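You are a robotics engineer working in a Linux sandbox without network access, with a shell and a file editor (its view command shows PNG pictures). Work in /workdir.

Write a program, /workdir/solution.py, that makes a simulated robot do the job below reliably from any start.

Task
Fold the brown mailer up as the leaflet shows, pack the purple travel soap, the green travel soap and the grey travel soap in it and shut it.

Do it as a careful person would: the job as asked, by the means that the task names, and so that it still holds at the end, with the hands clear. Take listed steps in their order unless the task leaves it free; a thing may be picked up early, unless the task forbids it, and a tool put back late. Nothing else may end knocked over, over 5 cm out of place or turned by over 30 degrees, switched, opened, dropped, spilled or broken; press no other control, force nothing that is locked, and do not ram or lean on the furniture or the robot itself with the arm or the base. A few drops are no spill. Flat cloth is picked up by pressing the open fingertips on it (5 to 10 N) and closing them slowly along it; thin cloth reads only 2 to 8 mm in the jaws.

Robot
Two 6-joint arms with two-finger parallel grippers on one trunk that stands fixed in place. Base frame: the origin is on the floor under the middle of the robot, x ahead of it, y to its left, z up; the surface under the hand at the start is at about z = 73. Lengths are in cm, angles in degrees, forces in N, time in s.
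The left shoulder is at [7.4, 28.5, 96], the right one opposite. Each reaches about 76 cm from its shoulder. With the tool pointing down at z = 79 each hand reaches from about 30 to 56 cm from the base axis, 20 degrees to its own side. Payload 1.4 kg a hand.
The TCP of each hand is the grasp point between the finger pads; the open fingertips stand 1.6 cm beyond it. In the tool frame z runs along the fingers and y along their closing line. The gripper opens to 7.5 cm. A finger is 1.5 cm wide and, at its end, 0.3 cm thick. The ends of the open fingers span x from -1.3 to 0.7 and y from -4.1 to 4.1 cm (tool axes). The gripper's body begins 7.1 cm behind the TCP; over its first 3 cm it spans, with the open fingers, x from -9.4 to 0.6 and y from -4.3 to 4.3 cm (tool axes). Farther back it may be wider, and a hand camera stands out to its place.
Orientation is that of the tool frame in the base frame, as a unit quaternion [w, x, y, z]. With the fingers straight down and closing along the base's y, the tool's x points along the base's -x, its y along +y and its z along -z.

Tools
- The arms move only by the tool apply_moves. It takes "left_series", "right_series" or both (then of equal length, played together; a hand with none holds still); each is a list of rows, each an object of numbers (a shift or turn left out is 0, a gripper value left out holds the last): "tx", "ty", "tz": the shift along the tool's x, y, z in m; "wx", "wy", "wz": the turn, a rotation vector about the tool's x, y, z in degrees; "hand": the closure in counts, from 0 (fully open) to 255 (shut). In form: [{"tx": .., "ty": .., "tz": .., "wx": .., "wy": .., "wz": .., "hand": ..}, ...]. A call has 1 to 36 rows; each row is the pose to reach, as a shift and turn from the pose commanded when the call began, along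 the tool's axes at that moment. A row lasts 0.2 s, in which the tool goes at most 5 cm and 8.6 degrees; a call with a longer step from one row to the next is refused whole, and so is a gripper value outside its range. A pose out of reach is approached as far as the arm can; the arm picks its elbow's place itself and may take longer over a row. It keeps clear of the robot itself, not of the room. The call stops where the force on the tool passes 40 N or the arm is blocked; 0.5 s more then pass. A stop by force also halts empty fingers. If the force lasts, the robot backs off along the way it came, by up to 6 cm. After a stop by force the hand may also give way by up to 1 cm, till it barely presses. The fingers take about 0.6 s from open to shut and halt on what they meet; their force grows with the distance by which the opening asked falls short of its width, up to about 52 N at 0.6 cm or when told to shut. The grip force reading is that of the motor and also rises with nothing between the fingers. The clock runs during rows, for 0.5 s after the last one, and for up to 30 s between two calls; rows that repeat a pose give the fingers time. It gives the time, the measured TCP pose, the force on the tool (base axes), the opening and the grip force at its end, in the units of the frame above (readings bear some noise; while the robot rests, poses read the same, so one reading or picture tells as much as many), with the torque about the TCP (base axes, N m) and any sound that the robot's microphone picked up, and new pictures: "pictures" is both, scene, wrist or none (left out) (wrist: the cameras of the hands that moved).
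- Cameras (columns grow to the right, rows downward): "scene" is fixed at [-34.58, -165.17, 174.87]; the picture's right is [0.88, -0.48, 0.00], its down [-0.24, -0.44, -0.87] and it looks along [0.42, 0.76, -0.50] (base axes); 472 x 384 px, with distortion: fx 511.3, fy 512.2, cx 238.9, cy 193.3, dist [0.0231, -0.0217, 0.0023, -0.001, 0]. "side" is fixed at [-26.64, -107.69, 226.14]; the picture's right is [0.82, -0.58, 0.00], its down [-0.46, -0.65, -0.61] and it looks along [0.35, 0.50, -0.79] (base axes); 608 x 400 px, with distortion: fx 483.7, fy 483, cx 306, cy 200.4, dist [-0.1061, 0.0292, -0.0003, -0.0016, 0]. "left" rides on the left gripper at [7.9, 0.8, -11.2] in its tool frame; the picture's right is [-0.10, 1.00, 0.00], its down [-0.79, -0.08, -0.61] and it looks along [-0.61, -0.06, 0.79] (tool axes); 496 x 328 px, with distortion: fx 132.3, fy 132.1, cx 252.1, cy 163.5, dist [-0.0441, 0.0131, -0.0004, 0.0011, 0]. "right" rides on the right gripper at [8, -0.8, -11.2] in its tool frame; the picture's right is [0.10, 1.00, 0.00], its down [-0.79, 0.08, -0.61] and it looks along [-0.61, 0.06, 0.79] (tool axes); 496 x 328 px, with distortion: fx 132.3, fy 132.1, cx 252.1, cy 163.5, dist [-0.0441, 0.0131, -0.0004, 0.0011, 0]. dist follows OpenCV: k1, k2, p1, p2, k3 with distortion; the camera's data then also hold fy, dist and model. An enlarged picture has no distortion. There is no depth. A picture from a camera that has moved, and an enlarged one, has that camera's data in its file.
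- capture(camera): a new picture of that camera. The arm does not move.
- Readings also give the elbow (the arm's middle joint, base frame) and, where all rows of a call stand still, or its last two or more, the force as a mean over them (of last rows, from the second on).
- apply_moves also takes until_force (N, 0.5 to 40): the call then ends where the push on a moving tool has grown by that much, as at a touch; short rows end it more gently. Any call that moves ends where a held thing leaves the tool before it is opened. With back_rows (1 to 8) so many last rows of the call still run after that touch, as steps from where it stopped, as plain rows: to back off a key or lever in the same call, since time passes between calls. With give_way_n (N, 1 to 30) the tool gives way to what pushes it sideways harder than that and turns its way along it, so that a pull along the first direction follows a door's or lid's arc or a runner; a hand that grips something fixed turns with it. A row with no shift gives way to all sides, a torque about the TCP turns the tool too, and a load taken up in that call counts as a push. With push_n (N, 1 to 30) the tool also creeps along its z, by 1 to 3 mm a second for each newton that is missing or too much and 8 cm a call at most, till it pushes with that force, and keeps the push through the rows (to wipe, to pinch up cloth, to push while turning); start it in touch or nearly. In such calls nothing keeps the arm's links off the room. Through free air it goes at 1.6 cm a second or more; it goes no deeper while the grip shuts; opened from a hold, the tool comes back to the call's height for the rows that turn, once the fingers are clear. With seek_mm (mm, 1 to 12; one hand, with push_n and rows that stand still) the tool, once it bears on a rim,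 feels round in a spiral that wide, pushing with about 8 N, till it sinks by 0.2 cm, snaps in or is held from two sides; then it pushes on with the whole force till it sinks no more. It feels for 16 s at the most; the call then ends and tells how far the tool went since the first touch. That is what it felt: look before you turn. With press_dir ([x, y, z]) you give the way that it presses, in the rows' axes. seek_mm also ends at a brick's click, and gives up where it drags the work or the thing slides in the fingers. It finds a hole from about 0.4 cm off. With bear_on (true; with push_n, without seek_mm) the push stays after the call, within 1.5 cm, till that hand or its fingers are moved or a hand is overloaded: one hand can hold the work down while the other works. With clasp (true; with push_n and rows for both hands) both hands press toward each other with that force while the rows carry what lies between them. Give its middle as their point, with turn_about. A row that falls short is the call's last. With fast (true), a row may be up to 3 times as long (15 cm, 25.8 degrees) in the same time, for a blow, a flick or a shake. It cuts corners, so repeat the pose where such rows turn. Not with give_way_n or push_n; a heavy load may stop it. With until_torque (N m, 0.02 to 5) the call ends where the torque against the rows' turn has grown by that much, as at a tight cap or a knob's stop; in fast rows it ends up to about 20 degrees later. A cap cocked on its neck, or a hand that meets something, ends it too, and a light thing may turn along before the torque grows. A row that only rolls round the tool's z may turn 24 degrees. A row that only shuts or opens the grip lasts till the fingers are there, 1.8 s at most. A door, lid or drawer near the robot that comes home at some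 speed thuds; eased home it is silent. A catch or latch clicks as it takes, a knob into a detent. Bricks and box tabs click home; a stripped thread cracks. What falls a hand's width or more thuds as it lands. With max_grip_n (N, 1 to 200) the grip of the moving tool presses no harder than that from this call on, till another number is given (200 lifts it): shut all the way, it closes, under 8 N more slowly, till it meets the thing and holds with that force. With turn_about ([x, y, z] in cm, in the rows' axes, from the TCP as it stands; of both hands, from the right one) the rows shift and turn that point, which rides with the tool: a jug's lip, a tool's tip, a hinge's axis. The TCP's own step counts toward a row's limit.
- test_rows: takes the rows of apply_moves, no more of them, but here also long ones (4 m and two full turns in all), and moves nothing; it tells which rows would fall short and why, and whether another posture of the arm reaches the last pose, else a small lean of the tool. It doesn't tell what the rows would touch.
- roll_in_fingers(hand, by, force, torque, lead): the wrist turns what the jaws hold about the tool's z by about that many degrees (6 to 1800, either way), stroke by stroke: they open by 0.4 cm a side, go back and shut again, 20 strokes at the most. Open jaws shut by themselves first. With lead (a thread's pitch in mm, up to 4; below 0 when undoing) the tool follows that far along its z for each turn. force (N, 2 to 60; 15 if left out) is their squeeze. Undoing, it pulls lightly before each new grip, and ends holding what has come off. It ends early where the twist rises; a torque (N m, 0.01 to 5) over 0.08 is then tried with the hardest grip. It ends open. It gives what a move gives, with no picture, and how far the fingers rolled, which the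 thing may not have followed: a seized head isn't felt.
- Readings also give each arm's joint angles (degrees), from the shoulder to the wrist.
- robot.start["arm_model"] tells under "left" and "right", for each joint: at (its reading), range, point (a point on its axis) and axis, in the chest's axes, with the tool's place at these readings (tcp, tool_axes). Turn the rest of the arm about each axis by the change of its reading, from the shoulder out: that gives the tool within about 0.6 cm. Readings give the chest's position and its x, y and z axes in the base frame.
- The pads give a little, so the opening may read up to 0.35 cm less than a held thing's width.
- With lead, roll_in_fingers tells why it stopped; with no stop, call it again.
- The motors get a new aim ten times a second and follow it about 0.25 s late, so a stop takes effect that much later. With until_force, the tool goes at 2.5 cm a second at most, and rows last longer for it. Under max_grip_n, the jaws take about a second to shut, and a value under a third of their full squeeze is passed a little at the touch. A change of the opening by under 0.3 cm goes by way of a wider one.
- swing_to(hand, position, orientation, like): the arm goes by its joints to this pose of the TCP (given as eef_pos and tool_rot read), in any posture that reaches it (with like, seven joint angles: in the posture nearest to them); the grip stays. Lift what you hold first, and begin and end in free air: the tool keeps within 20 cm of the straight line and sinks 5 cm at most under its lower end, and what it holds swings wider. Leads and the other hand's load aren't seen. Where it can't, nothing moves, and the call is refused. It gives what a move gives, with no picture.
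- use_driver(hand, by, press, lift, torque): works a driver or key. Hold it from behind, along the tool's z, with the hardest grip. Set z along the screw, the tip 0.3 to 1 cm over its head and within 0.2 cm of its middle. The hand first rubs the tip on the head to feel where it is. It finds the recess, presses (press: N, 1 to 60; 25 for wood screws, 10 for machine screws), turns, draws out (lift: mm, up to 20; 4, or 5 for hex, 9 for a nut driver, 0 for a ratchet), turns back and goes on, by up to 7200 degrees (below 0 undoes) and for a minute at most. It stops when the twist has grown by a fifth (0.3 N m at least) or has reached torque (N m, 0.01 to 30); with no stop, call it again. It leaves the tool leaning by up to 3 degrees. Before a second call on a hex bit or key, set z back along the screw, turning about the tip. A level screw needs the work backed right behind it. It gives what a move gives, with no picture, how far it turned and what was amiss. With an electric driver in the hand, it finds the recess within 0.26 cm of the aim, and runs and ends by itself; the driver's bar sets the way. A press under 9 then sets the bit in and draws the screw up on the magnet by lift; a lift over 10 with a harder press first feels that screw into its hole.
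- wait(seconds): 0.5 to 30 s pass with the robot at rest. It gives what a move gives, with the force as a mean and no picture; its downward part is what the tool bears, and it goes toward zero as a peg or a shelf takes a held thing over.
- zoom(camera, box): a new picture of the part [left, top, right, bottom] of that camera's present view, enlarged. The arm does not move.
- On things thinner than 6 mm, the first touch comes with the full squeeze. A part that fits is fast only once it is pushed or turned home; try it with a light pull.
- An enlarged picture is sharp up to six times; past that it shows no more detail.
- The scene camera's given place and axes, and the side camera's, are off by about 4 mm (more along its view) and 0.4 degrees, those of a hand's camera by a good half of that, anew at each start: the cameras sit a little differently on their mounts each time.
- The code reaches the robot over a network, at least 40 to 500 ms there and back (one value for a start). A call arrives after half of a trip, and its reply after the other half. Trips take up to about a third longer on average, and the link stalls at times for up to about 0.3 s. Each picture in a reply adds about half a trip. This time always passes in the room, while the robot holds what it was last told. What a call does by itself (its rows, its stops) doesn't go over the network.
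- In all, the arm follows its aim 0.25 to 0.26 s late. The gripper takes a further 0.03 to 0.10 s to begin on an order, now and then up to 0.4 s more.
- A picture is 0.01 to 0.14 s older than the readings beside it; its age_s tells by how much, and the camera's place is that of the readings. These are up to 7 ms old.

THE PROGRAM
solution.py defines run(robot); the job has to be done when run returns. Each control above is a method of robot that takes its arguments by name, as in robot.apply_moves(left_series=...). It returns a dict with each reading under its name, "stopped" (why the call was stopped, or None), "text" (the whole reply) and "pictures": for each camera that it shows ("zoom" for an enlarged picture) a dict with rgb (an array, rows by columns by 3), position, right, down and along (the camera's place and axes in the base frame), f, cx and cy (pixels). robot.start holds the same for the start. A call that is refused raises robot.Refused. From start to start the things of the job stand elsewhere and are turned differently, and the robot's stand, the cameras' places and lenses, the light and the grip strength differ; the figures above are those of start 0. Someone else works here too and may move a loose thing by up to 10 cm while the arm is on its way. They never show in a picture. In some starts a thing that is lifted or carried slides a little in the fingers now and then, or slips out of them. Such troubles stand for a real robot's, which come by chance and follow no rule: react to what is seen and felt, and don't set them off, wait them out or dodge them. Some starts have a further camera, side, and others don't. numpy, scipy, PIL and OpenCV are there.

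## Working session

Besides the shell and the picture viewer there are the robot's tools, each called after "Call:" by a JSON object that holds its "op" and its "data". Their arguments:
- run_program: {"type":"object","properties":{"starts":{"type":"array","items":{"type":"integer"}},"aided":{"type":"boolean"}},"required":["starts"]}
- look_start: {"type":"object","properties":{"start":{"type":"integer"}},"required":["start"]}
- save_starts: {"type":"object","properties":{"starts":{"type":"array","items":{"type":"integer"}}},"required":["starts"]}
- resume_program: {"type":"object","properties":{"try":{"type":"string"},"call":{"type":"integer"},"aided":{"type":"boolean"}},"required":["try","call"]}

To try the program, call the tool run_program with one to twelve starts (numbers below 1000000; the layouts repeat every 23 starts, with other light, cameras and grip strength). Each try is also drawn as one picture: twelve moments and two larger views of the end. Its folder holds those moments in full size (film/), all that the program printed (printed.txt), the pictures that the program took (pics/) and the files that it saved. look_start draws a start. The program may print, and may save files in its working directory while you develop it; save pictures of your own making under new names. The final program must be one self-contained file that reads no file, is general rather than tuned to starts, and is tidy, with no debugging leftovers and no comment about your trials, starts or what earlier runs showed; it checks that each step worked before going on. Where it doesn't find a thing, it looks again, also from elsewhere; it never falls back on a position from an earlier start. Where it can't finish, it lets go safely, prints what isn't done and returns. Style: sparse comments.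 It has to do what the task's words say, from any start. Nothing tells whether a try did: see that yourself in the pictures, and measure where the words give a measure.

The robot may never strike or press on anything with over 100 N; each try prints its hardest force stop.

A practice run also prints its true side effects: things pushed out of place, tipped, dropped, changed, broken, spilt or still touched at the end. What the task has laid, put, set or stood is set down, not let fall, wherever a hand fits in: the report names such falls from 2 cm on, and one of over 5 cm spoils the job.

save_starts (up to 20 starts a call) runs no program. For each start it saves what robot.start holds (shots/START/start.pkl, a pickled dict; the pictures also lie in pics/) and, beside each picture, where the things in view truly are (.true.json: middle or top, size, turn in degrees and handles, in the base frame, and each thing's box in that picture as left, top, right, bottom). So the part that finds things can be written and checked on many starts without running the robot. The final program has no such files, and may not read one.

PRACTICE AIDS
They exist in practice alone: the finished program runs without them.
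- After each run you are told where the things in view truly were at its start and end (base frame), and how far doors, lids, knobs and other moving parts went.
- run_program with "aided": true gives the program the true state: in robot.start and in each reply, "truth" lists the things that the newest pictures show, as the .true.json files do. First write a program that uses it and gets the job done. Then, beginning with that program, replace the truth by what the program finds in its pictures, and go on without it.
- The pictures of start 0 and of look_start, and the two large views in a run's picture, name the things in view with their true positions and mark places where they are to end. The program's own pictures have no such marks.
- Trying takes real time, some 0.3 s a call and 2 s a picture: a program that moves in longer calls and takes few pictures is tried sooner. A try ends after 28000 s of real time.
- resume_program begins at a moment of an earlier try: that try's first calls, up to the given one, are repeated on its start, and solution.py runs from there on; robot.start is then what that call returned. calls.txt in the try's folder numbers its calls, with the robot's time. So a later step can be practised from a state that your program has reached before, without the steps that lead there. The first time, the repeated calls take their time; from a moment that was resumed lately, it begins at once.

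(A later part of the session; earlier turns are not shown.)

View /workdir/runs/108_start103/film.png

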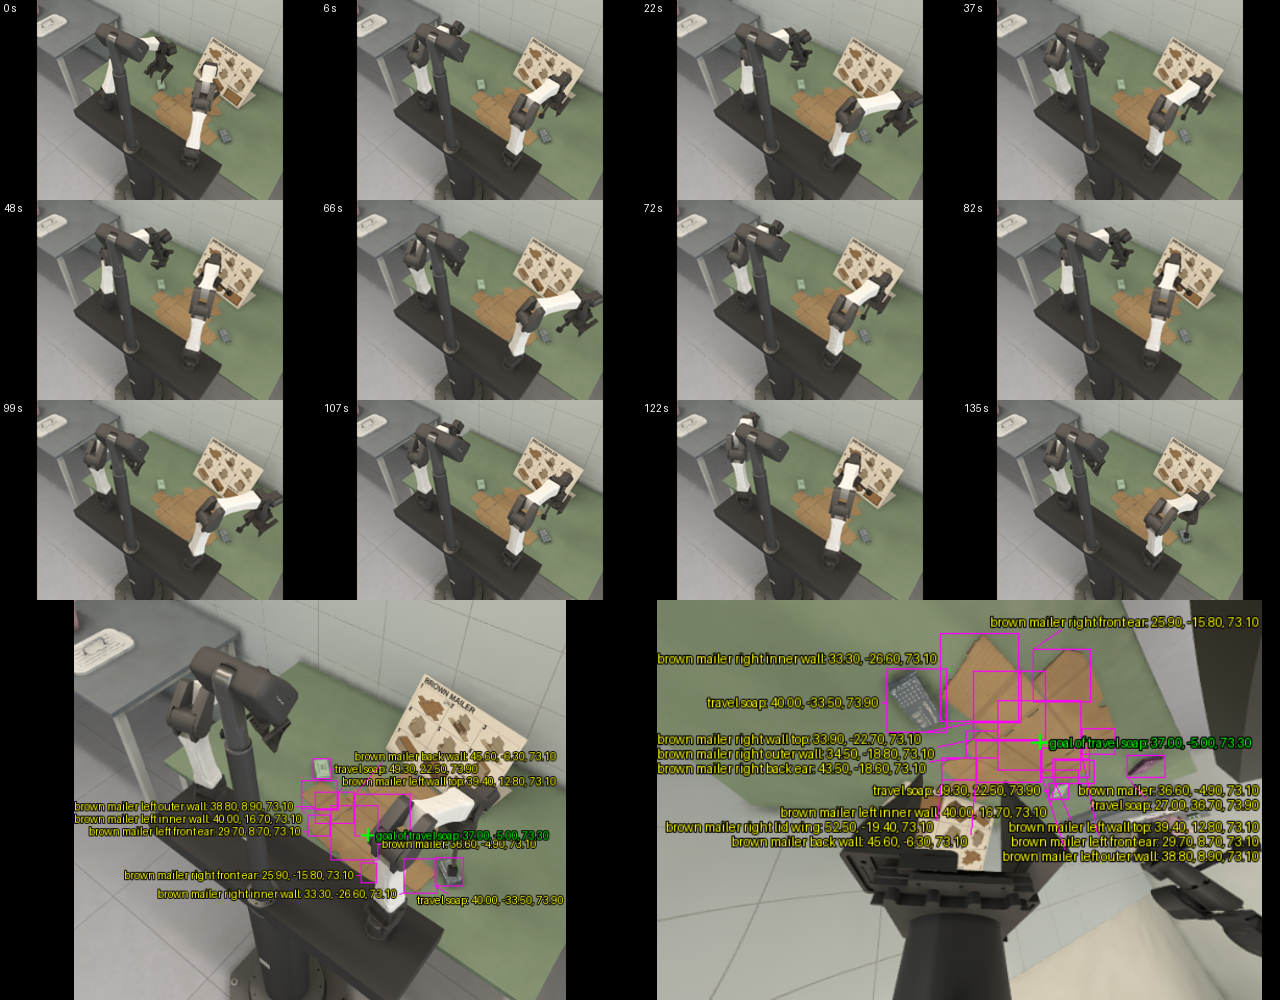

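View /workdir/runs/108_start100/film.png

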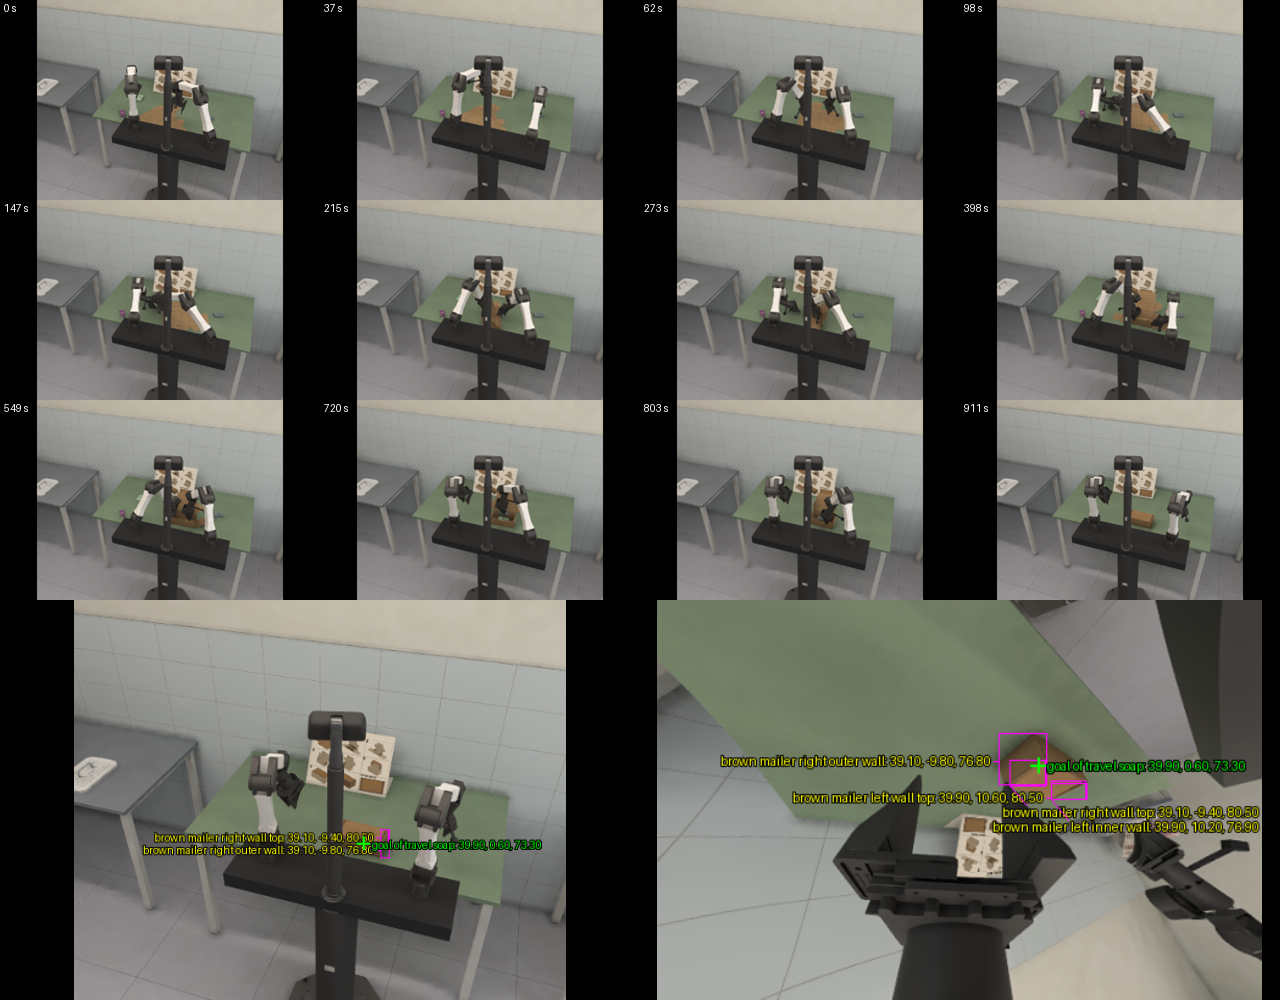

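```bash
cd /workdir; ls runs/108_start103/pics | head -80 | tr '\n' ' '; cat src/d_table.py; grep -n "def survey" -A48 src/e_slide.py
```

```text
000_left.json 000_left.png 000_right.json 000_right.png 000_scene.json 000_scene.png 000_side.json 000_side.png 003_left.json 003_left.png 005_right.json 005_right.png 006_scene.json 006_scene.png 007_side.json 007_side.png 011_left.json 011_left.png 012_right.json 012_right.png 016_left.json 016_left.png 017_right.json 017_right.png 021_zoom.json 021_zoom.png 022_zoom.json 022_zoom.png 023_zoom.json 023_zoom.png 027_left.json 027_left.png 028_right.json 028_right.png 029_scene.json 029_scene.png 030_side.json 030_side.png 034_left.json 034_left.png 035_right.json 035_right.png 039_left.json 039_left.png 040_right.json 040_right.png 044_zoom.json 044_zoom.png 045_zoom.json 045_zoom.png 046_zoom.json 046_zoom.png 050_left.json 050_left.png 051_right.json 051_right.png 052_scene.json 052_scene.png 053_side.json 053_side.png 057_left.json 057_left.png 058_right.json 058_right.png 062_left.json 062_left.png 063_right.json 063_right.png 067_zoom.json 067_zoom.png 068_zoom.json 068_zoom.png 069_zoom.json 069_zoom.png 073_left.json 073_left.png 074_right.json 074_right.png 075_scene.json 075_scene.png from d_sight import *

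SOAP = np.array([9.1, 5.0, 1.8])
SOAPS = ('purple', 'green', 'grey')


def from_above(views, points, kinds):
    """For each kind, how much the points look like it (-1 to 1; 0 if unseen). Sharper views count more."""
    flat = points.reshape(-1, 3)
    total, weights = np.zeros((len(kinds), len(flat))), np.full(len(flat), 1e-9)
    for view in views:
        seen = view.clear(flat)
        ray = view.pose[:3, 3] - flat[seen]
        span = np.linalg.norm(ray, axis=1)
        weight = (ray[:, 2] / span) ** 2 * np.minimum(view.picture['f'] / span, 8) ** 2
        colours = view.colours_at(flat[seen])
        if 'green' in kinds and seen.any():
            light = np.full(len(flat), np.median(colours[2]))
            light[seen] = colours[2]
            light = np.clip(128 + 80 * light, 0, 255).astype(np.uint8).reshape(points.shape[:2])
            colours[2] -= np.clip((cv2.medianBlur(light, 41).ravel()[seen] - 128.0) / 80, -0.25, 0.25)
        total[:, seen] += weight * (2 * np.array([likeness(kind, colours) for kind in kinds]) - 1)
        weights[seen] += weight
    return (total / weights).reshape(-1, *points.shape[:2]).astype(np.float32)


def grid(low, high, z, cell=0.5):
    return np.mgrid[low[0]:high[0]:cell, low[1]:high[1]:cell, z:z + 0.5][..., 0].transpose(1, 2, 0)


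def find_soap(views, kind, region, level=TABLE):
    """The pose of the soap's middle within the region, and how well it shows (up to 1)."""
    points = grid(region.min(0) - 7, region.max(0) + 7, level + 0.65 * SOAP[2])
    middles = points[14:-14, 14:-14, :2]
    soap, table, card = from_above(views, points, [kind, 'table', 'card'])
    ground = np.minimum(np.maximum(table, card), -soap)
    patch = grid((-7, -7), (7.1, 7.1), 0)

    def scores(yaw):
        out = np.max(abs(patch @ rot(UP, yaw))[..., :2] - SOAP[:2] / 2, -1)
        body, ring = np.clip(0.5 - out / 0.6, 0, 1), np.clip(0.5 + out / 0.6, 0, 1) * np.clip((2 - out) / 0.5, 0, 1)
        a, b = (cv2.matchTemplate(image, (mask / mask.sum()).astype(np.float32), cv2.TM_CCORR)
                for image, mask in ((soap, body), (ground, ring)))
        return (a + b) / 2 - (abs(a - b) - 0.35).clip(0) / 2

    yaws = np.arange(0, 180, 7.5)
    score = np.array([scores(yaw) for yaw in yaws]) - ~inside(region, middles)
    best = np.unravel_index(score.argmax(), score.shape)
    weight = (score - score.max() + 0.06).clip(0) * (np.linalg.norm(middles - middles[best[1:]], axis=-1) < 2)
    middle = np.tensordot(weight.sum(0), middles) / weight.sum()
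    yaw = np.angle(weight.sum((1, 2)) @ np.exp(2j * np.radians(yaws)), deg=True) / 2
    return pose([*middle, level + SOAP[2] / 2], rot(UP, yaw)), score.max()


def soap_outline(soap):
    return hull(apply(soap, np.array([[1, 1, 0], [1, -1, 0], [-1, 1, 0], [-1, -1, 0]]) * SOAP / 2))


def chart_table(views, covered):
    """The table's outline, and those of the large things that stand on it."""
    points = grid((5, -90), (112, 90), TABLE, 1.0)
    bare = cv2.morphologyEx((from_above(views, points, ['table'])[0] > 0).astype(np.uint8), cv2.MORPH_OPEN, np.ones((3, 3)))
    taken = distance(covered, points) < 1.5
    _, labels, stats, _ = cv2.connectedComponentsWithStats(bare | taken)
    outline = hull(points[(labels == 1 + stats[1:, 4].argmax()) & (bare > 0)])
    rest = (inside(outline, points, -2) & (bare == 0) & ~taken).astype(np.uint8)
    rest = cv2.morphologyEx(rest, cv2.MORPH_OPEN, cv2.getStructuringElement(cv2.MORPH_ELLIPSE, (7, 7)))
    count, labels, stats, _ = cv2.connectedComponentsWithStats(rest)
    return outline, [hull(points[labels == i]) for i in range(1, count) if stats[i, 4] > 200]
67:    def survey(self):
68-        views = list(self.lenses.values())
69-        for count, station in enumerate(SURVEY):
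70-            views += self.look_over_table(station)
71-            if count == 0:
72-                views += [self.capture(name) for name in self.fixed]
73-                continue
74-            fit = self.sight.fit(views, 2.0, {}, self.sight.search(views))
75-            if fit.share < 0.55:
76-                continue
77-            self.sight.accept(fit)
78-            self.table, self.stands = chart_table([v for v in views if v.name in SIDES], footprints(self.sight.frames()))
79-            found = {kind: find_soap(views, kind, self.table) for kind in SOAPS}
80-            self.soaps = {kind: soap for kind, (soap, score) in found.items() if score > SURE}
81-            if len(self.soaps) == len(SOAPS):
82-                return
83-        raise Trouble('the mailer or one of the soaps was not found')
84-
85-    def look_at_soap(self, side, kind):
86-        """Measures a soap anew, from nearby if it is still there. Tells how far off it was."""
87-        was = self.soaps[kind][:3, 3]
88-        corners = np.pad(disc(was, 9), ((0, 0), (0, 1)), constant_values=was[2])
89-        soap, score = find_soap(self.pictures([side], corners), kind, disc(was, 4))
90-        if score < SURE:
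91-            soap = self.seek_soap(side, kind)
92-        self.soaps[kind] = soap
93-        return np.linalg.norm(soap[:3, 3] - was)
94-
95-    def check_soaps(self):
96-        views = self.look_over_table(SURVEY[0])
97-        for kind, was in self.soaps.items():
98-            soap, score = find_soap(views, kind, disc(was[:3, 3], 13))
99-            if score > SURE and gap(soap, was)[0] > 2:
100-                self.soaps[kind] = soap
101-
102-    def seek_soap(self, side, kind):
103-        views = []
104-        for station in [None] + SURVEY:
105-            if station:
106-                self.raise_hand(side, *station)
107-            views += [self.capture(name) for name in ([side] if station else self.lenses)]
108-            soap, score = find_soap(views, kind, self.table)
109-            if score > SURE + 0.1:
110-                break
111-        if score < SURE:
112-            raise Trouble('the %s soap is nowhere to be seen' % kind)
113-        return soap
114-
115-    def easiest(self, side, points):
```

```bash
cd /workdir && sed -n 1,66p src/e_slide.py; cat montage.py; grep -n "def likeness" -B22 -A22 src/d_sight.py; cat runs/108_start103/pics/003_left.json; cd runs/108_start103/pics; python3 /workdir/montage.py 2 1.3 003_left.png 005_right.png 011_left.png 012_right.png 016_left.png 017_right.png; ls -la v.png /workdir/v.png
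```

```text
from e_motion import *

OUTWARD = {'left': 1, 'right': -1}
SURVEY = [([38, 33, 100], [0.4, 0, -1], [-1, 0, 0]), ([42, 18, 101], [0.25, -0.25, -1], [-0.2, 1, 0]),
          ([33, 48, 101], [0.25, 0.2, -1], [-1, -0.4, 0])]
SURE = 0.42


def heading(T):
    return np.degrees(np.arctan2(T[1, 0], T[0, 0]))


def wrap(degrees):
    return (degrees + 180) % 360 - 180


def on_table(x, y, yaw):
    return pose([x, y, TABLE], rot(UP, yaw))


def slant(azimuth, dip):
    a, d = np.radians([azimuth, dip])
    return np.array([np.cos(a) * np.cos(d), np.sin(a) * np.cos(d), -np.sin(d)])


def facing(k, azimuth, dip, roll):
    """A hand's axes: it points along the slant, and its camera is rolled away from below. k = -1 mirrors it."""
    R = axes(slant(azimuth, dip), slant(azimuth, dip + 90)) @ rot(UP, roll)
    return axes(R[:, 2] * [k, 1, 1], R[:, 0] * [k, 1, 1])


class Mover(Rig):
    """Finds the things, and slides them about on the table."""
    lag = 7.0

    def raise_hand(self, side, point, z, x):
        m = np.array([1, OUTWARD[side], 1])
        self.travel(side, pose(m * point, axes(m * z, m * x)))

    def park(self, side):
        self.raise_hand(side, [33, 31, 93], [0.35, -0.35, -1], [-1, 0.5, 0])

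    def park_both(self):
        try:
            self.park('left')
        except Trouble:
            self.park('right')
            self.park('left')
        else:
            self.park('right')

    def withdraw(self, side):
        """Lets go of what the hand holds or presses, and draws it back."""
        if self.reading(side)[2, 3] > TABLE + 26:
            return
        self.move(side, [self.reading(side)], speed=2.5)
        if self.reply[side + '_grip_force'] > 3 and self.width(side) > 0.08:
            self.jaws(side, min(OPEN, self.width(side) + 2))
        T = self.reading(side)
        self.move(side, [self.arms[side].within(pose(up * UP - back * T[:3, 2]) @ T) for up, back in ((0.7, 3), (4, 5))])

    def look_over_table(self, station):
        for side in sorted(SIDES, key=lambda s: -OUTWARD[s] * self.where(s)[1, 3]):
            self.raise_hand(side, *station)
        return [self.capture(side) for side in SIDES]

import sys
from PIL import Image, ImageDraw
def montage(files,out,cols=3,scale=1.0,labels=None):
    ims=[Image.open(f).convert('RGB') if isinstance(f,str) else Image.fromarray(f) for f in files]
    W=max(i.width for i in ims);H=max(i.height for i in ims)
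    rows=(len(ims)+cols-1)//cols
    o=Image.new('RGB',(cols*W,rows*H))
    for k,i in enumerate(ims):
        o.paste(i,((k%cols)*W,(k//cols)*H))
    if scale!=1: o=o.resize((int(o.width*scale),int(o.height*scale)),Image.LANCZOS)
    d=ImageDraw.Draw(o)
    for k,f in enumerate(files):
        lab=labels[k] if labels else (f.split('/')[-1] if isinstance(f,str) else str(k))
        d.text((int((k%cols)*W*scale)+2,int((k//cols)*H*scale)+2),lab,fill=(255,255,0))
    o.save(out)
if __name__=='__main__':
    montage(sys.argv[3:],'/workdir/v.png',int(sys.argv[1]),float(sys.argv[2]))
29-            carried[i, HINGES.index(name)] = 1
30-            name = PANELS[name][0]
31-    return carried
32-
33-
34-def build_patches(step=2.4):
35-    xy = np.mgrid[-24:24.1:step, -11.4:30:step].reshape(2, -1).T
36-    owner, which = np.nonzero([inside(p[3], xy, -0.2) for p in PANELS.values()])
37-    return np.pad(xy[which], ((0, 0), (0, 1))), owner
38-
39-
40-def spread(frames, points, owner):
41-    """Where points of the flat blank lie, with its panels at these frames."""
42-    return np.einsum('nij,nj->ni', frames[owner, :3, :3], points) + frames[owner, :3, 3]
43-
44-
45-EDGE_POINTS, EDGE_OUTWARD, EDGE_OWNER = build_edges()
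46-PATCHES = build_patches()
47-LINEAGE = build_lineage()
48-CUT = distance([p[3] for p in PANELS.values()], EDGE_POINTS + 0.05 * EDGE_OUTWARD) > 0
49-
50-
51:def likeness(kind, colours):
52-    """From 0 to 1: how like that kind of thing the colours are."""
53-    low, high = np.array(COLOURS[kind], float).T[..., None]
54-    return np.clip(0.5 + np.min(np.minimum(colours - low, high - colours) / [[0.05], [0.05], [0.12]], 0), 0, 1)
55-
56-
57-def small_pose(x):
58-    return pose(x[3:6], cv2.Rodrigues(np.radians(x[:3]))[0])
59-
60-
61-def twist(point, axis):
62-    return np.radians(np.r_[axis, cross(point, axis)])
63-
64-
65-def frame_twists(T):
66-    """The twists of a degree about, and a centimetre along, each axis of the frame."""
67-    return np.column_stack([twist(T[:3, 3], a) for a in T[:3, :3].T] + [np.r_[0, 0, 0, a] for a in T[:3, :3].T])
68-
69-
70-def first_hit(eye, points, frames):
71-    """For the ray through each point: how far on it meets card (1 = at the point), and on which panel."""
72-    depth, which = np.full(len(points), np.inf), np.full(len(points), -1)
73-    for i, (frame, (_, _, _, outline)) in enumerate(zip(frames, PANELS.values())):
{"position": [26.51, 33.62, 107.37], "right": [0.0905, 0.9952, 0.0384], "down": [0.5072, -0.0793, 0.8582], "along": [0.857, -0.0582, -0.5119], "f": 132.3, "cx": 252.1, "cy": 163.5, "fy": 132.1, "dist": [-0.0441, 0.0131, -0.0004, 0.0011, 0], "model": "radial", "age_s": 0.123}-rw-r--r-- 1 agent agent 1950442 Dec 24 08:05 /workdir/v.pngls: cannot access 'v.png': No such file or directory
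```

View /workdir/v.png

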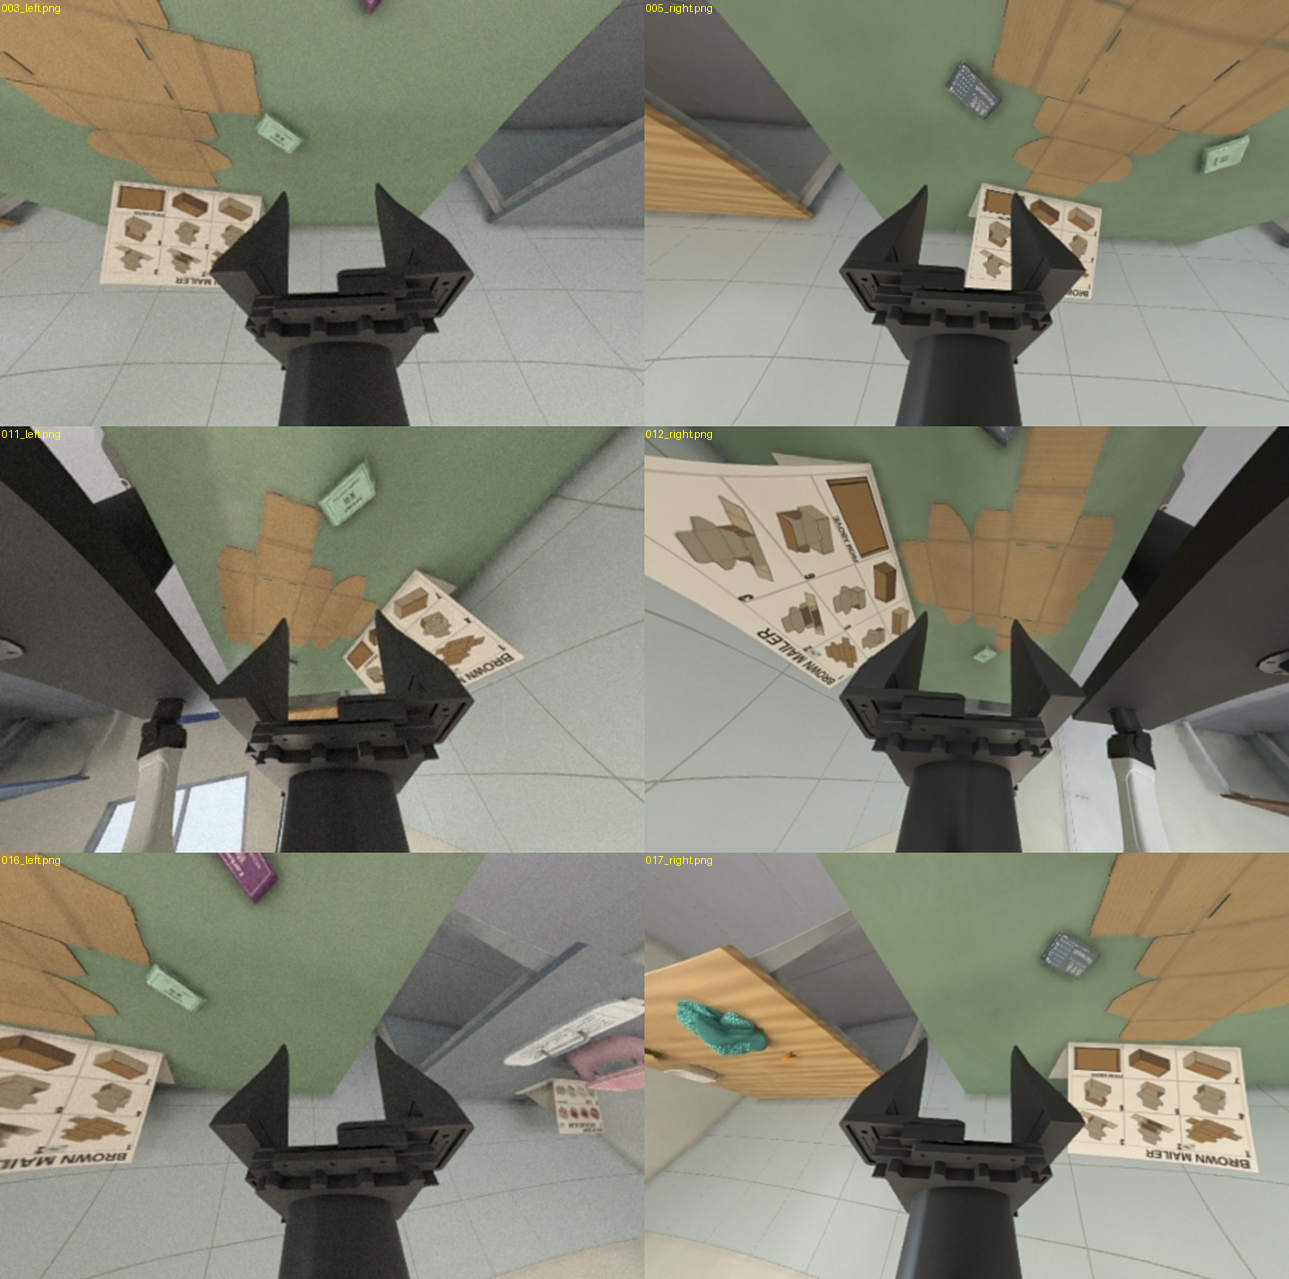

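```bash
cd /workdir && sed -n 1,16p src/d_sight.py; sed -n '/^class View/,/^class [A-U]/p' src/d_sight.py; cat t_sight.py | head -40; cat tab2.py | head -60
```

```text
from c_shape import *

# Ranges of log(red / green), log(blue / green) and log(green), each less that of the table.
COLOURS = {
    'table': [(-0.1, 0.08), (-0.12, 0.09), (-0.9, 0.4)],
    'card': [(0.17, 0.6), (-0.4, 0.03), (-1.5, 0.6)],
    'purple': [(0.17, 0.9), (0.22, 0.9), (-1.2, 0.7)],
    'green': [(-0.12, 0.1), (-0.03, 0.2), (0.14, 1)],
    'grey': [(-0.03, 0.18), (0.12, 0.35), (-0.6, 0.9)],
}


def build_edges(step=0.6):
    points, outward, owner = [], [], []
    for i, (_, _, _, outline) in enumerate(PANELS.values()):
        for a, b in zip(outline, np.roll(outline, -1, 0)):
class View:
    """One picture, with the camera's pose as far as it is known."""

    def __init__(self, name, picture, reading, spheres, tint=None):
        self.name, self.picture, self.reading, self.spheres = name, picture, reading, spheres
        self.jitter = np.zeros(6)
        u, _, v = np.linalg.svd(np.column_stack([picture[k] for k in ('right', 'down', 'along')]))
        self.pose = self.given = pose(picture['position'], u @ v)
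        r, g, b = np.log(gaussian_filter(picture['rgb'].astype(np.float32), (0.7, 0.7, 0)) + 3).transpose(2, 0, 1)
        self.size = np.array(g.shape[::-1])
        self.colours = np.array([r - g, b - g, g])
        self.tint = self.table_tint() if tint is None else tint
        self.colours -= self.tint[:, None, None]
        self.brown = (self.colours[0] - 0.5 * self.colours[1]) / 0.38

    def table_tint(self):
        """The table's colour in this camera. All colours are then reckoned from it."""
        points = np.mgrid[20:80, -60:60, TABLE:TABLE + 1].reshape(3, -1).T
        colours = self.colours_at(points[self.clear(points)])
        green = (colours[0] < 0.08) & (colours[1] < -0.09)
        return np.median(colours[:, green], axis=1) if green.sum() > 50 else np.array([-0.09, -0.22, 4.85])

    def colours_at(self, points):
        uv = self.project(points)
        return np.array([self.sample(c, uv) for c in self.colours])

    def project(self, points):
        c = self.picture
        d = apply(inv(self.pose), points)
        z = np.maximum(d[..., 2], 0.3 * np.linalg.norm(d, axis=-1))
        x, y = d[..., 0] / z, d[..., 1] / z
        k1, k2, p1, p2, k3 = c.get('dist', np.zeros(5))
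        r = x * x + y * y
        g = 1 + k1 * r + k2 * r * r + k3 * r ** 3
        return np.stack([c['cx'] + c['f'] * (x * g + 2 * p1 * x * y + p2 * (r + 2 * x * x)),
                         c['cy'] + c.get('fy', c['f']) * (y * g + p1 * (r + 2 * y * y) + 2 * p2 * x * y)], -1)

    def shows(self, points, border=3):
        uv = self.project(points)
        d = apply(inv(self.pose), points)
        return np.all((uv > border) & (uv < self.size - 1 - border), -1) & (d[..., 2] > 0.3 * np.linalg.norm(d, axis=-1))

    def sample(self, image, uv):
        return map_coordinates(image, [uv[..., 1], uv[..., 0]], order=1, mode='nearest')

    def clear(self, points):
        """Which of the points are in the picture and not behind the robot."""
        eye = self.pose[:3, 3]
        c = self.spheres[:, :3] - eye
        keep = np.linalg.norm(c, axis=1) > self.spheres[:, 3] + 3.5
        c, r = c[keep].astype(np.float32), self.spheres[keep, 3] + 0.25
        shown = self.shows(points)
        ray = points[shown] - eye
        span = np.linalg.norm(ray, axis=1)[:, None]
        along = (ray / span).astype(np.float32) @ c.T
        behind = np.any((along > np.sqrt(np.sum(c * c, 1) - r * r).astype(np.float32)) & (along < span), 1)
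        t = (np.array(SHELF)[:, None] - eye) / np.where(ray == 0, 1e-9, ray)
        shown[shown] = ~behind & (t.min(0).max(1).clip(0) > t.max(0).min(1).clip(None, 1))
        return shown

    def edges(self, frames, which=slice(None)):
        """The mailer's edges that this view should show."""
        eye, owner = self.pose[:3, 3], EDGE_OWNER[which]
        F = frames[owner]
        X = spread(frames, EDGE_POINTS[which], owner)
        out = np.einsum('nij,nj->ni', F[:, :3, :3], EDGE_OUTWARD[which])
        face = F[:, :3, 2]
        span = np.linalg.norm(X - eye, axis=1)
        across = np.cross(np.cross(face, out), X - eye)
        across /= np.linalg.norm(across, axis=1)[:, None]
        across *= np.where(np.sum(across * out, 1) < 0, -1, 1)[:, None]
        depth, _ = first_hit(eye, X - 0.05 * out, frames)
        keep = self.clear(X) & ((1 - depth) * span < 0.45)
        X, face, across, owner, out = X[keep], face[keep], across[keep], owner[keep], out[keep]
        X = X + face * (CARD / 2 * np.clip(np.sum(face * across, 1) * 4, -1, 1))[:, None]
        free = np.all([first_hit(eye, X + d * across, frames)[1] < 0 for d in (0.3, 0.7)], 0)
        uv = self.project(X)
        tangent = self.project(X + 0.05 * np.cross(face, out)) - uv
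        normal = tangent[:, ::-1] * [1, -1] / np.linalg.norm(tangent, axis=1)[:, None].clip(1e-9)
        scale = np.sum((self.project(X + 0.05 * across) - uv) * normal, 1) / 0.05
        return dict(X=X, across=across, owner=owner, free=free, uv=uv, step=normal * scale[:, None], pixel=1 / abs(scale))

    def contrast(self, e):
        """How well the picture bears these edges out, by its changes of light and colour across them."""
        pitch = np.maximum(0.07, 0.8 * e['pixel'])[:, None]
        across = (np.arange(-7, 5) * pitch)[..., None] * e['step'][:, None]
        side = e['step'][:, ::-1] * [1, -1]
        uv = e['uv'][:, None, None] + across[:, :, None] + np.array([-0.3, 0, 0.3])[:, None] * side[:, None, None]
        light, brown = (self.sample(image, uv).mean(2) for image in (self.colours[2], self.brown))
        change = (abs(light[:, 3:] - light[:, :-3]) + 0.3 * abs(brown[:, 3:] - brown[:, :-3])).max(1)
        card = brown[:, :4].max(1) > 0.65
        return 0.6 * np.sum((np.clip(change / 0.1, 0, 2) * card - 1) * np.minimum(1, 0.12 / e['pixel']))

    def match(self, e, reach):
        """How far across each edge the picture shows it (cm), and how clearly."""
        reach = np.maximum(reach, 2.5 * e['pixel'])
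        pitch = np.maximum(reach / 24, 0.6 * e['pixel'])
        s = np.arange(-30, 31) * pitch[:, None]
        uv = e['uv'][:, None] + s[..., None] * e['step'][:, None]
        brown, lit = self.sample(self.brown, uv), self.sample(self.colours[2], uv[:, 12:]) > -0.75
        score = (brown[:, 4:-8] - brown[:, 8:-4]) * (brown[:, :-12] > 0.65) * (brown[:, 12:] < brown[:, :-12] - 0.5)
        score *= e['free'][:, None] * lit
        s = s[:, 6:-6]
        best = np.argmax(np.minimum(score, 0.6) * (1.2 - (s / reach[:, None]) ** 2).clip(0), 1)[:, None]
        near = score * (abs(np.arange(s.shape[1]) - best) <= 4)
        peak = near.max(1)
        weight = (near - 0.5 * peak[:, None]).clip(0) + 1e-12
        return np.sum(weight * s, 1) / weight.sum(1), (peak > 0.16) * 1.0


class Sight:
from tools import *
from d_sight import *
from c_vis0 import true_box
import time
for run in ('006_start11','006_start9'):
    st,B,log=pickle.load(open(f'runs/{run}/log.pkl','rb'))
    A={s:Arm(st,s) for s in SIDES};S=Sight(A);S.box=B
    ims=[]
    for i,(s,T,r,z) in enumerate(log):
        if i%22>7: continue
        M=read_pose(r,s);v=View(s,z,M);t=time.time()
        sp=np.vstack([arm_spheres(A[k],S.true(k,read_pose(r,k)),r[k+'_gripper_width'])[0] for k in SIDES])
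        S.local[s]*=0;P0=S.true(s,M)
        f=S.fit([v],sp,0.02,{});S.accept(f)
        print(s,f.good,round(f.share,2),round(f.strain,1),(S.true(s,M)-P0)[:3,3].round(2),round(time.time()-t,2))
        if i%22<3: ims.append(overlay(v))
montage(ims,'v.png',3,1)
import json,glob,pickle,numpy as np,collections
P=collections.defaultdict(list)
for s in range(40):
    th={}
    for f in glob.glob(f'shots/{s}/pics/*.true.json'):
        for t in json.load(open(f))['things']: th[t['name']]=t
    m=th['brown mailer'];a=np.radians(m['yaw']);R=np.array([[np.cos(a),np.sin(a)],[-np.sin(a),np.cos(a)]])
    for k,t in th.items():
        if 'pivot' in t:
            P[k].append(np.r_[R@(np.array(t['pivot'][:2])-m['centre'][:2]),R@(np.array(t['centre'][:2])-m['centre'][:2]),R@(np.array(t.get('handles',[m['centre']])[0][:2])-m['centre'][:2])])
    d=pickle.load(open(f'shots/{s}/start.pkl','rb'))
    if s<23: print(s,{c:(p['position'].round(0).tolist(),p['f'],p['rgb'].shape[:2],p.get('model')) for c,p in d['pictures'].items() if c in('scene','side')},d['pictures']['left']['f'],d['pictures']['left']['rgb'].shape[:2],d['pictures']['left'].get('model'))
for k,v in P.items(): print(k,len(v),np.mean(v,0).round(2))
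```

```bash
cd /workdir && cat src/e_motion.py
```

```text
from d_table import *

TIP = np.array([0.15, 0.0, 1.5])
OPEN = 7.5
LOAD = np.array([[x, y, 1.2, 1.2] for x in (-4.6, 0, 2.6) for y in (-1.5, 1.5)])


class Trouble(Exception):
    pass


def other(side):
    return SIDES[side == 'left']


def tip_at(point, R, tip=TIP):
    return pose(np.asarray(point, float) - R @ tip, R)


class Rig:
    """Moves the arms, in true coordinates, and looks."""

    def __init__(self, robot):
        self.robot = robot
        self.arms = {s: Arm(robot.start, s) for s in SIDES}
        self.sight = Sight(self.arms)
        self.command = {s: read_pose(robot.start, s) for s in SIDES}
        self.opening = {s: OPEN for s in SIDES}
        self.grip_limit = {s: 200 for s in SIDES}
        self.reply = robot.start
        self.lenses = {}
        self.lenses = {name: self.view(name, picture) for name, picture in robot.start['pictures'].items()}
        self.fixed = [name for name in self.lenses if name not in SIDES]
        self.table, self.stands, self.soaps = None, [], {}
        self.adrift, self.locked, self.clicks = set(), set(), 0
        self.carrying = self.gripped = None
        self.packed = []
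        self.random = np.random.default_rng(0)

    def listen(self, reply):
        self.clicks += reply['text'].count('click')
        return reply

    def reading(self, side):
        return read_pose(self.reply, side)

    def width(self, side):
        return self.reply[side + '_gripper_width']

    def where(self, side):
        return self.sight.true(side, self.reading(side))

    def spheres(self, side):
        return arm_spheres(self.arms[side], self.where(side), self.width(side))[0]

    def aim(self, side, T, force=None, tip=TIP, most=MOST_GIVE):
        T = self.sight.aim(side, T)
        return self.arms[side].within(T if force is None else self.arms[side].pressing(T, tip, force, most))

    def play(self, plans, again=1, **options):
        """plans: for each hand, rows of (command, opening). Tells whether all of them ran as asked.
        again: how often to go on, slowly, after a stop by force."""
        count = len(next(iter(plans.values())))
        for first in range(0, count, 36):
            series = {}
            for side, rows in plans.items():
                series[side + '_series'] = []
                for T, opening in rows[first:first + 36]:
                    D = inv(self.command[side]) @ T
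                    values = np.r_[D[:3, 3] / 100, rotvec(D[:3, :3]), np.clip(255 * (1 - opening / OPEN), 0, 255)]
                    series[side + '_series'].append(dict(zip(('tx', 'ty', 'tz', 'wx', 'wy', 'wz', 'hand'), values.tolist())))
            try:
                self.reply = self.listen(self.robot.apply_moves(**series, **options))
            except self.robot.Refused as refusal:
                raise Trouble(str(refusal))
            for side, rows in plans.items():
                self.command[side], self.opening[side] = rows[first:first + 36][-1]
            stopped = self.reply['stopped'] or ''
            rest = {s: plans.get(s, [(self.command[s], self.opening[s])] * count) for s in SIDES}
            if 'now the measured' in self.reply['text']:
                self.command = {side: self.reading(side) for side in SIDES}
            row, hit = re.search(r'row (\d+)', stopped), bool(re.search('force|blocked', stopped))
            if row and (again if hit else 'left the tool' in stopped and self.carrying is None):
                rest = {s: list(zip(*rows[first + int(row[1]) - 1:])) for s, rows in rest.items()}
                return self.together({s: r[0] for s, r in rest.items()}, {s: r[1] for s, r in rest.items()}, 1.0 if hit else 4.6,
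                                     again=again - hit, **options)
            if stopped or 'out of reach' in self.reply['text']:
                self.adrift.update(SIDES)
                if hit:
                    raise Trouble(stopped)
                return False
        return True

    def anchor(self, side):
        """In free air, after a call that ended early: makes sure of the pose that the robot holds as commanded."""
        T = self.reading(side)
        try:
            self.reply = self.robot.swing_to(hand=side, position=T[:3, 3].tolist(), orientation=list(self.reply[side + '_tool_rot']),
                                             like=list(self.reply[side + '_joint angles']))
        except self.robot.Refused:
            pass
        self.command[side] = T
        self.adrift.discard(side)

    def together(self, commands, openings={}, speed=1.5, **options):
        """Leads each hand through its commands, all in step; speed: cm in a row."""
        plans = {side: [(self.command[side], self.opening[side])] for side in commands}
        for i in range(len(next(iter(commands.values())))):
            gaps = [gap(plans[side][-1][0], commands[side][i]) for side in plans]
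            count = 1 + int(max(max(far / speed, angle / min(8, 5 * speed)) for far, angle in gaps))
            for side, rows in plans.items():
                last, was = rows[-1]
                opening = openings[side][i] if side in openings else was
                rows += [(blend(last, commands[side][i], s), was + s * (opening - was)) for s in np.arange(1, count + 1) / count]
        return self.play({side: rows[1:] for side, rows in plans.items()}, **options)

    def move(self, side, commands, opening=None, speed=1.5, grip=None, **options):
        if grip is not None and grip != self.grip_limit[side]:
            options['max_grip_n'] = self.grip_limit[side] = grip
        openings = {} if opening is None else {side: np.broadcast_to(opening, len(commands))}
        return self.together({side: commands}, openings, speed, **options)

    def jaws(self, side, opening, grip=200):
        return self.move(side, [self.command[side]], opening, grip=grip)

    def settle(self, side, T, within=0.12):
        """Goes straight to T and takes out what friction leaves."""
        goal = self.aim(side, T)
        self.move(side, [goal])
        for _ in range(3):
            miss = goal[:3, 3] - self.reading(side)[:3, 3]
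            if np.linalg.norm(miss) < within or np.linalg.norm(miss) > 1.0:
                break
            self.move(side, [pose(miss) @ self.command[side]])

    def wait(self, seconds):
        self.reply = self.listen(self.robot.wait(seconds=seconds))

    def elbow_room(self, side, T):
        """How far the command for this pose keeps from the joints' limits and from the robot's body; 4 is ample."""
        S, margin = arm_spheres(self.arms[side], self.sight.aim(side, T), OPEN)
        return min(margin / 3, block_distance(S[:-3], *SHELF).min() - 1.5, 4)

    def room_check(self, side, width):
        """A function that gives the clearances (cm) of this arm, at a pose, to everything known."""
        panels = [(F, p[3], apply(F, [*p[3].mean(0), 0])) for F, p in zip(self.sight.frames(), PANELS.values())
                  if apply(F, np.pad(p[3], ((0, 0), (0, 1))))[:, 2].max() > TABLE + 0.4]
        neighbour = self.spheres(other(side))
        prisms = [(outline, 32) for outline in self.stands] + [(soap_outline(F), SOAP[2]) for F in self.soaps.values()]

        def clearances(T):
            S, margin = arm_spheres(self.arms[side], T, width)
            if self.carrying is not None:
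                S = np.vstack([np.column_stack([apply(T, LOAD[:, :3]), LOAD[:, 3]]), S])
            card = 9.0
            for F, outline, middle in panels:
                close = S[np.linalg.norm(S[:, :3] - middle, axis=1) - S[:, 3] < 14]
                card = min(card, panel_distance(close, F, outline).min(initial=9))
            things = [prism_distance(S, *prism) for prism in prisms]
            return np.array([margin / 2, np.min(S[:, 2] - S[:, 3]) - TABLE - CARD, block_distance(S[:-3], *SHELF).min(),
                             mutual_distance(S, neighbour), card, min(things, default=9)])
        return clearances

    def route(self, side, goal, width):
        """A clear way by the joints from where the hand is to the goal, as poses."""
        arm, start = self.arms[side], self.where(side)
        clearances = self.room_check(side, width)
        ends = [(T, clearances(T)) for T in (start, goal)]
        q0, q1 = arm.solve(start)[0], arm.solve(goal)[0]
        if ends[1][1][0] < 0:
            raise Trouble('the %s hand cannot reach its place' % side)

        def at(q):
            return arm.bent(start, q - q0)

        def free(T):
            need = np.min([c - 0.25 + 0.2 * max(0, np.dot(gap(T, E), [1, 0.2]) - 1) for E, c in ends] + [[1.8, 1.8, 3, 3, 1.8, 1.8]], 0)
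            return np.all(clearances(T) > need)

        def steps(a, b):
            count = 1 + int(np.max(abs(b - a) * [1.0, 0.9, 0.7, 0.45, 0.35, 0.25]) / 1.6)
            return [a + s * (b - a) for s in np.arange(1, count + 1) / count]

        def joined(a, b):
            qs = steps(a, b)
            return all(free(at(q)) for q in qs[2::4] + qs[0::4] + qs[1::2])

        def exits(T, q):
            found, home = [q], unit((arm.base - T[:3, 3]) * [1, 1, 0])
            for shift in (6 * UP, -6 * T[:3, 2], 12 * UP, 10 * UP - 6 * T[:3, 2], 20 * UP, 4 * UP + 6 * home, 10 * UP + 12 * home):
                r, margin, _ = arm.solve(pose(shift) @ T)
                if margin > 2 and joined(q, r):
                    found.append(r)
            return found

        def ways():
            yield [q0, q1]
            outs, ins = exits(start, q0), exits(goal, q1)
            for a, b in sorted(((a, b) for a in outs for b in ins), key=lambda p: np.abs(np.r_[p[0] - q0, p[1] - q1]).sum()):
                yield [q0, a, b, q1]
            for i in range(150):
                a, b = outs[self.random.integers(len(outs))], ins[self.random.integers(len(ins))]
                via = np.clip((a + b) / 2 + self.random.normal(0, 10 + i / 5, 6), arm.range[:, 0] + 5, arm.range[:, 1] - 5)
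                if np.allclose(arm.solve(at(via))[0], via, atol=0.5) and free(at(via)):
                    yield [q0, a, via, b, q1]

        for way in ways():
            legs = list(zip(way, way[1:]))
            if all(joined(a, b) for a, b in (legs[1:-1] or legs)):
                return [at(q) for a, b in legs if np.any(a != b) for q in steps(a, b)[::-2][::-1]] or [goal]
        raise Trouble('no clear way for the %s hand' % side)

    def travel(self, side, goal, opening=None):
        opening = self.opening[side] if opening is None else opening
        if side in self.adrift:
            self.anchor(side)
        if opening < self.opening[side]:
            self.jaws(side, opening)
            if self.width(side) > opening + 0.12 and self.reply[side + '_grip_force'] > 20:
                raise Trouble('the %s hand has caught something' % side)
        way = self.route(side, goal, self.width(side))
        if not self.move(side, [self.aim(side, T) for T in way], speed=4.5, again=0):
            raise Trouble('the %s arm was stopped on its way' % side)
        if opening > self.opening[side]:
            self.jaws(side, opening)

    def view(self, name, picture):
        view = View(name, picture, self.reading(name) if name in SIDES else None, np.vstack([self.spheres(s) for s in SIDES]),
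                    self.lenses[name].tint if self.lenses else None)
        view.jitter = self.sight.local.get(name, view.jitter)
        self.sight.place(view)
        return view

    def capture(self, name):
        return self.view(name, self.robot.capture(camera=name)['pictures'][name])

    def picture(self, name, points):
        """An enlarged picture of the part of that camera's view that holds the points."""
        lens = copy(self.lenses[name])
        low, high = np.zeros(2), lens.size
        if name in SIDES:
            lens.pose = self.where(name) @ inv(lens.reading) @ lens.given
            low, high = np.array([70, 0]), np.array([lens.size[0] - 70, 0.68 * lens.size[1]])
        uv = lens.project(points[lens.shows(points)])
        if len(uv) < 3:
            return None
        a, b = np.clip(uv.min(0) - 8, low, high), np.clip(uv.max(0) + 8, low, high)
        half = np.max(np.maximum((b - a) / lens.size, 1 / 6)) * lens.size / 2
        middle = np.clip((a + b) / 2, half, lens.size - half)
        reply = self.listen(self.robot.zoom(camera=name, box=np.r_[middle - half, middle + half].round().astype(int).tolist()))
        return self.view(name, reply['pictures']['zoom'])

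    def pictures(self, names, points):
        return [v for v in (self.picture(n, points) for n in names) if v]

    def look(self, slide=1.0, doubts={}, names=('left', 'right', 'scene')):
        """Measures the mailer anew. Where it isn't as expected, it is looked for all over the table."""
        views = self.pictures(names, spread(self.sight.frames(), EDGE_POINTS, EDGE_OWNER))
        fit = self.sight.fit(views, slide, doubts)
        folded = [hinge for hinge, doubt in doubts.items() if doubt >= 10]
        if folded:
            for hinge in folded:
                fit.angles[hinge] = self.sight.scan(views, fit, hinge)
            doubts = {**doubts, **dict.fromkeys(folded, 2)}
            self.sight.angles.update({hinge: fit.angles[hinge] for hinge in folded})
            fit = self.sight.fit(views, slide, doubts)
        if fit.share < 0.55:
            views += [self.capture(name) for name in self.lenses]
            fit = max((self.sight.fit(views, 2.0, doubts, box) for box in (None, self.sight.search(views))), key=lambda f: f.good)
            if fit.share < 0.4:
                raise Trouble('the mailer does not look as it should')
        self.sight.accept(fit)
        return fit
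```

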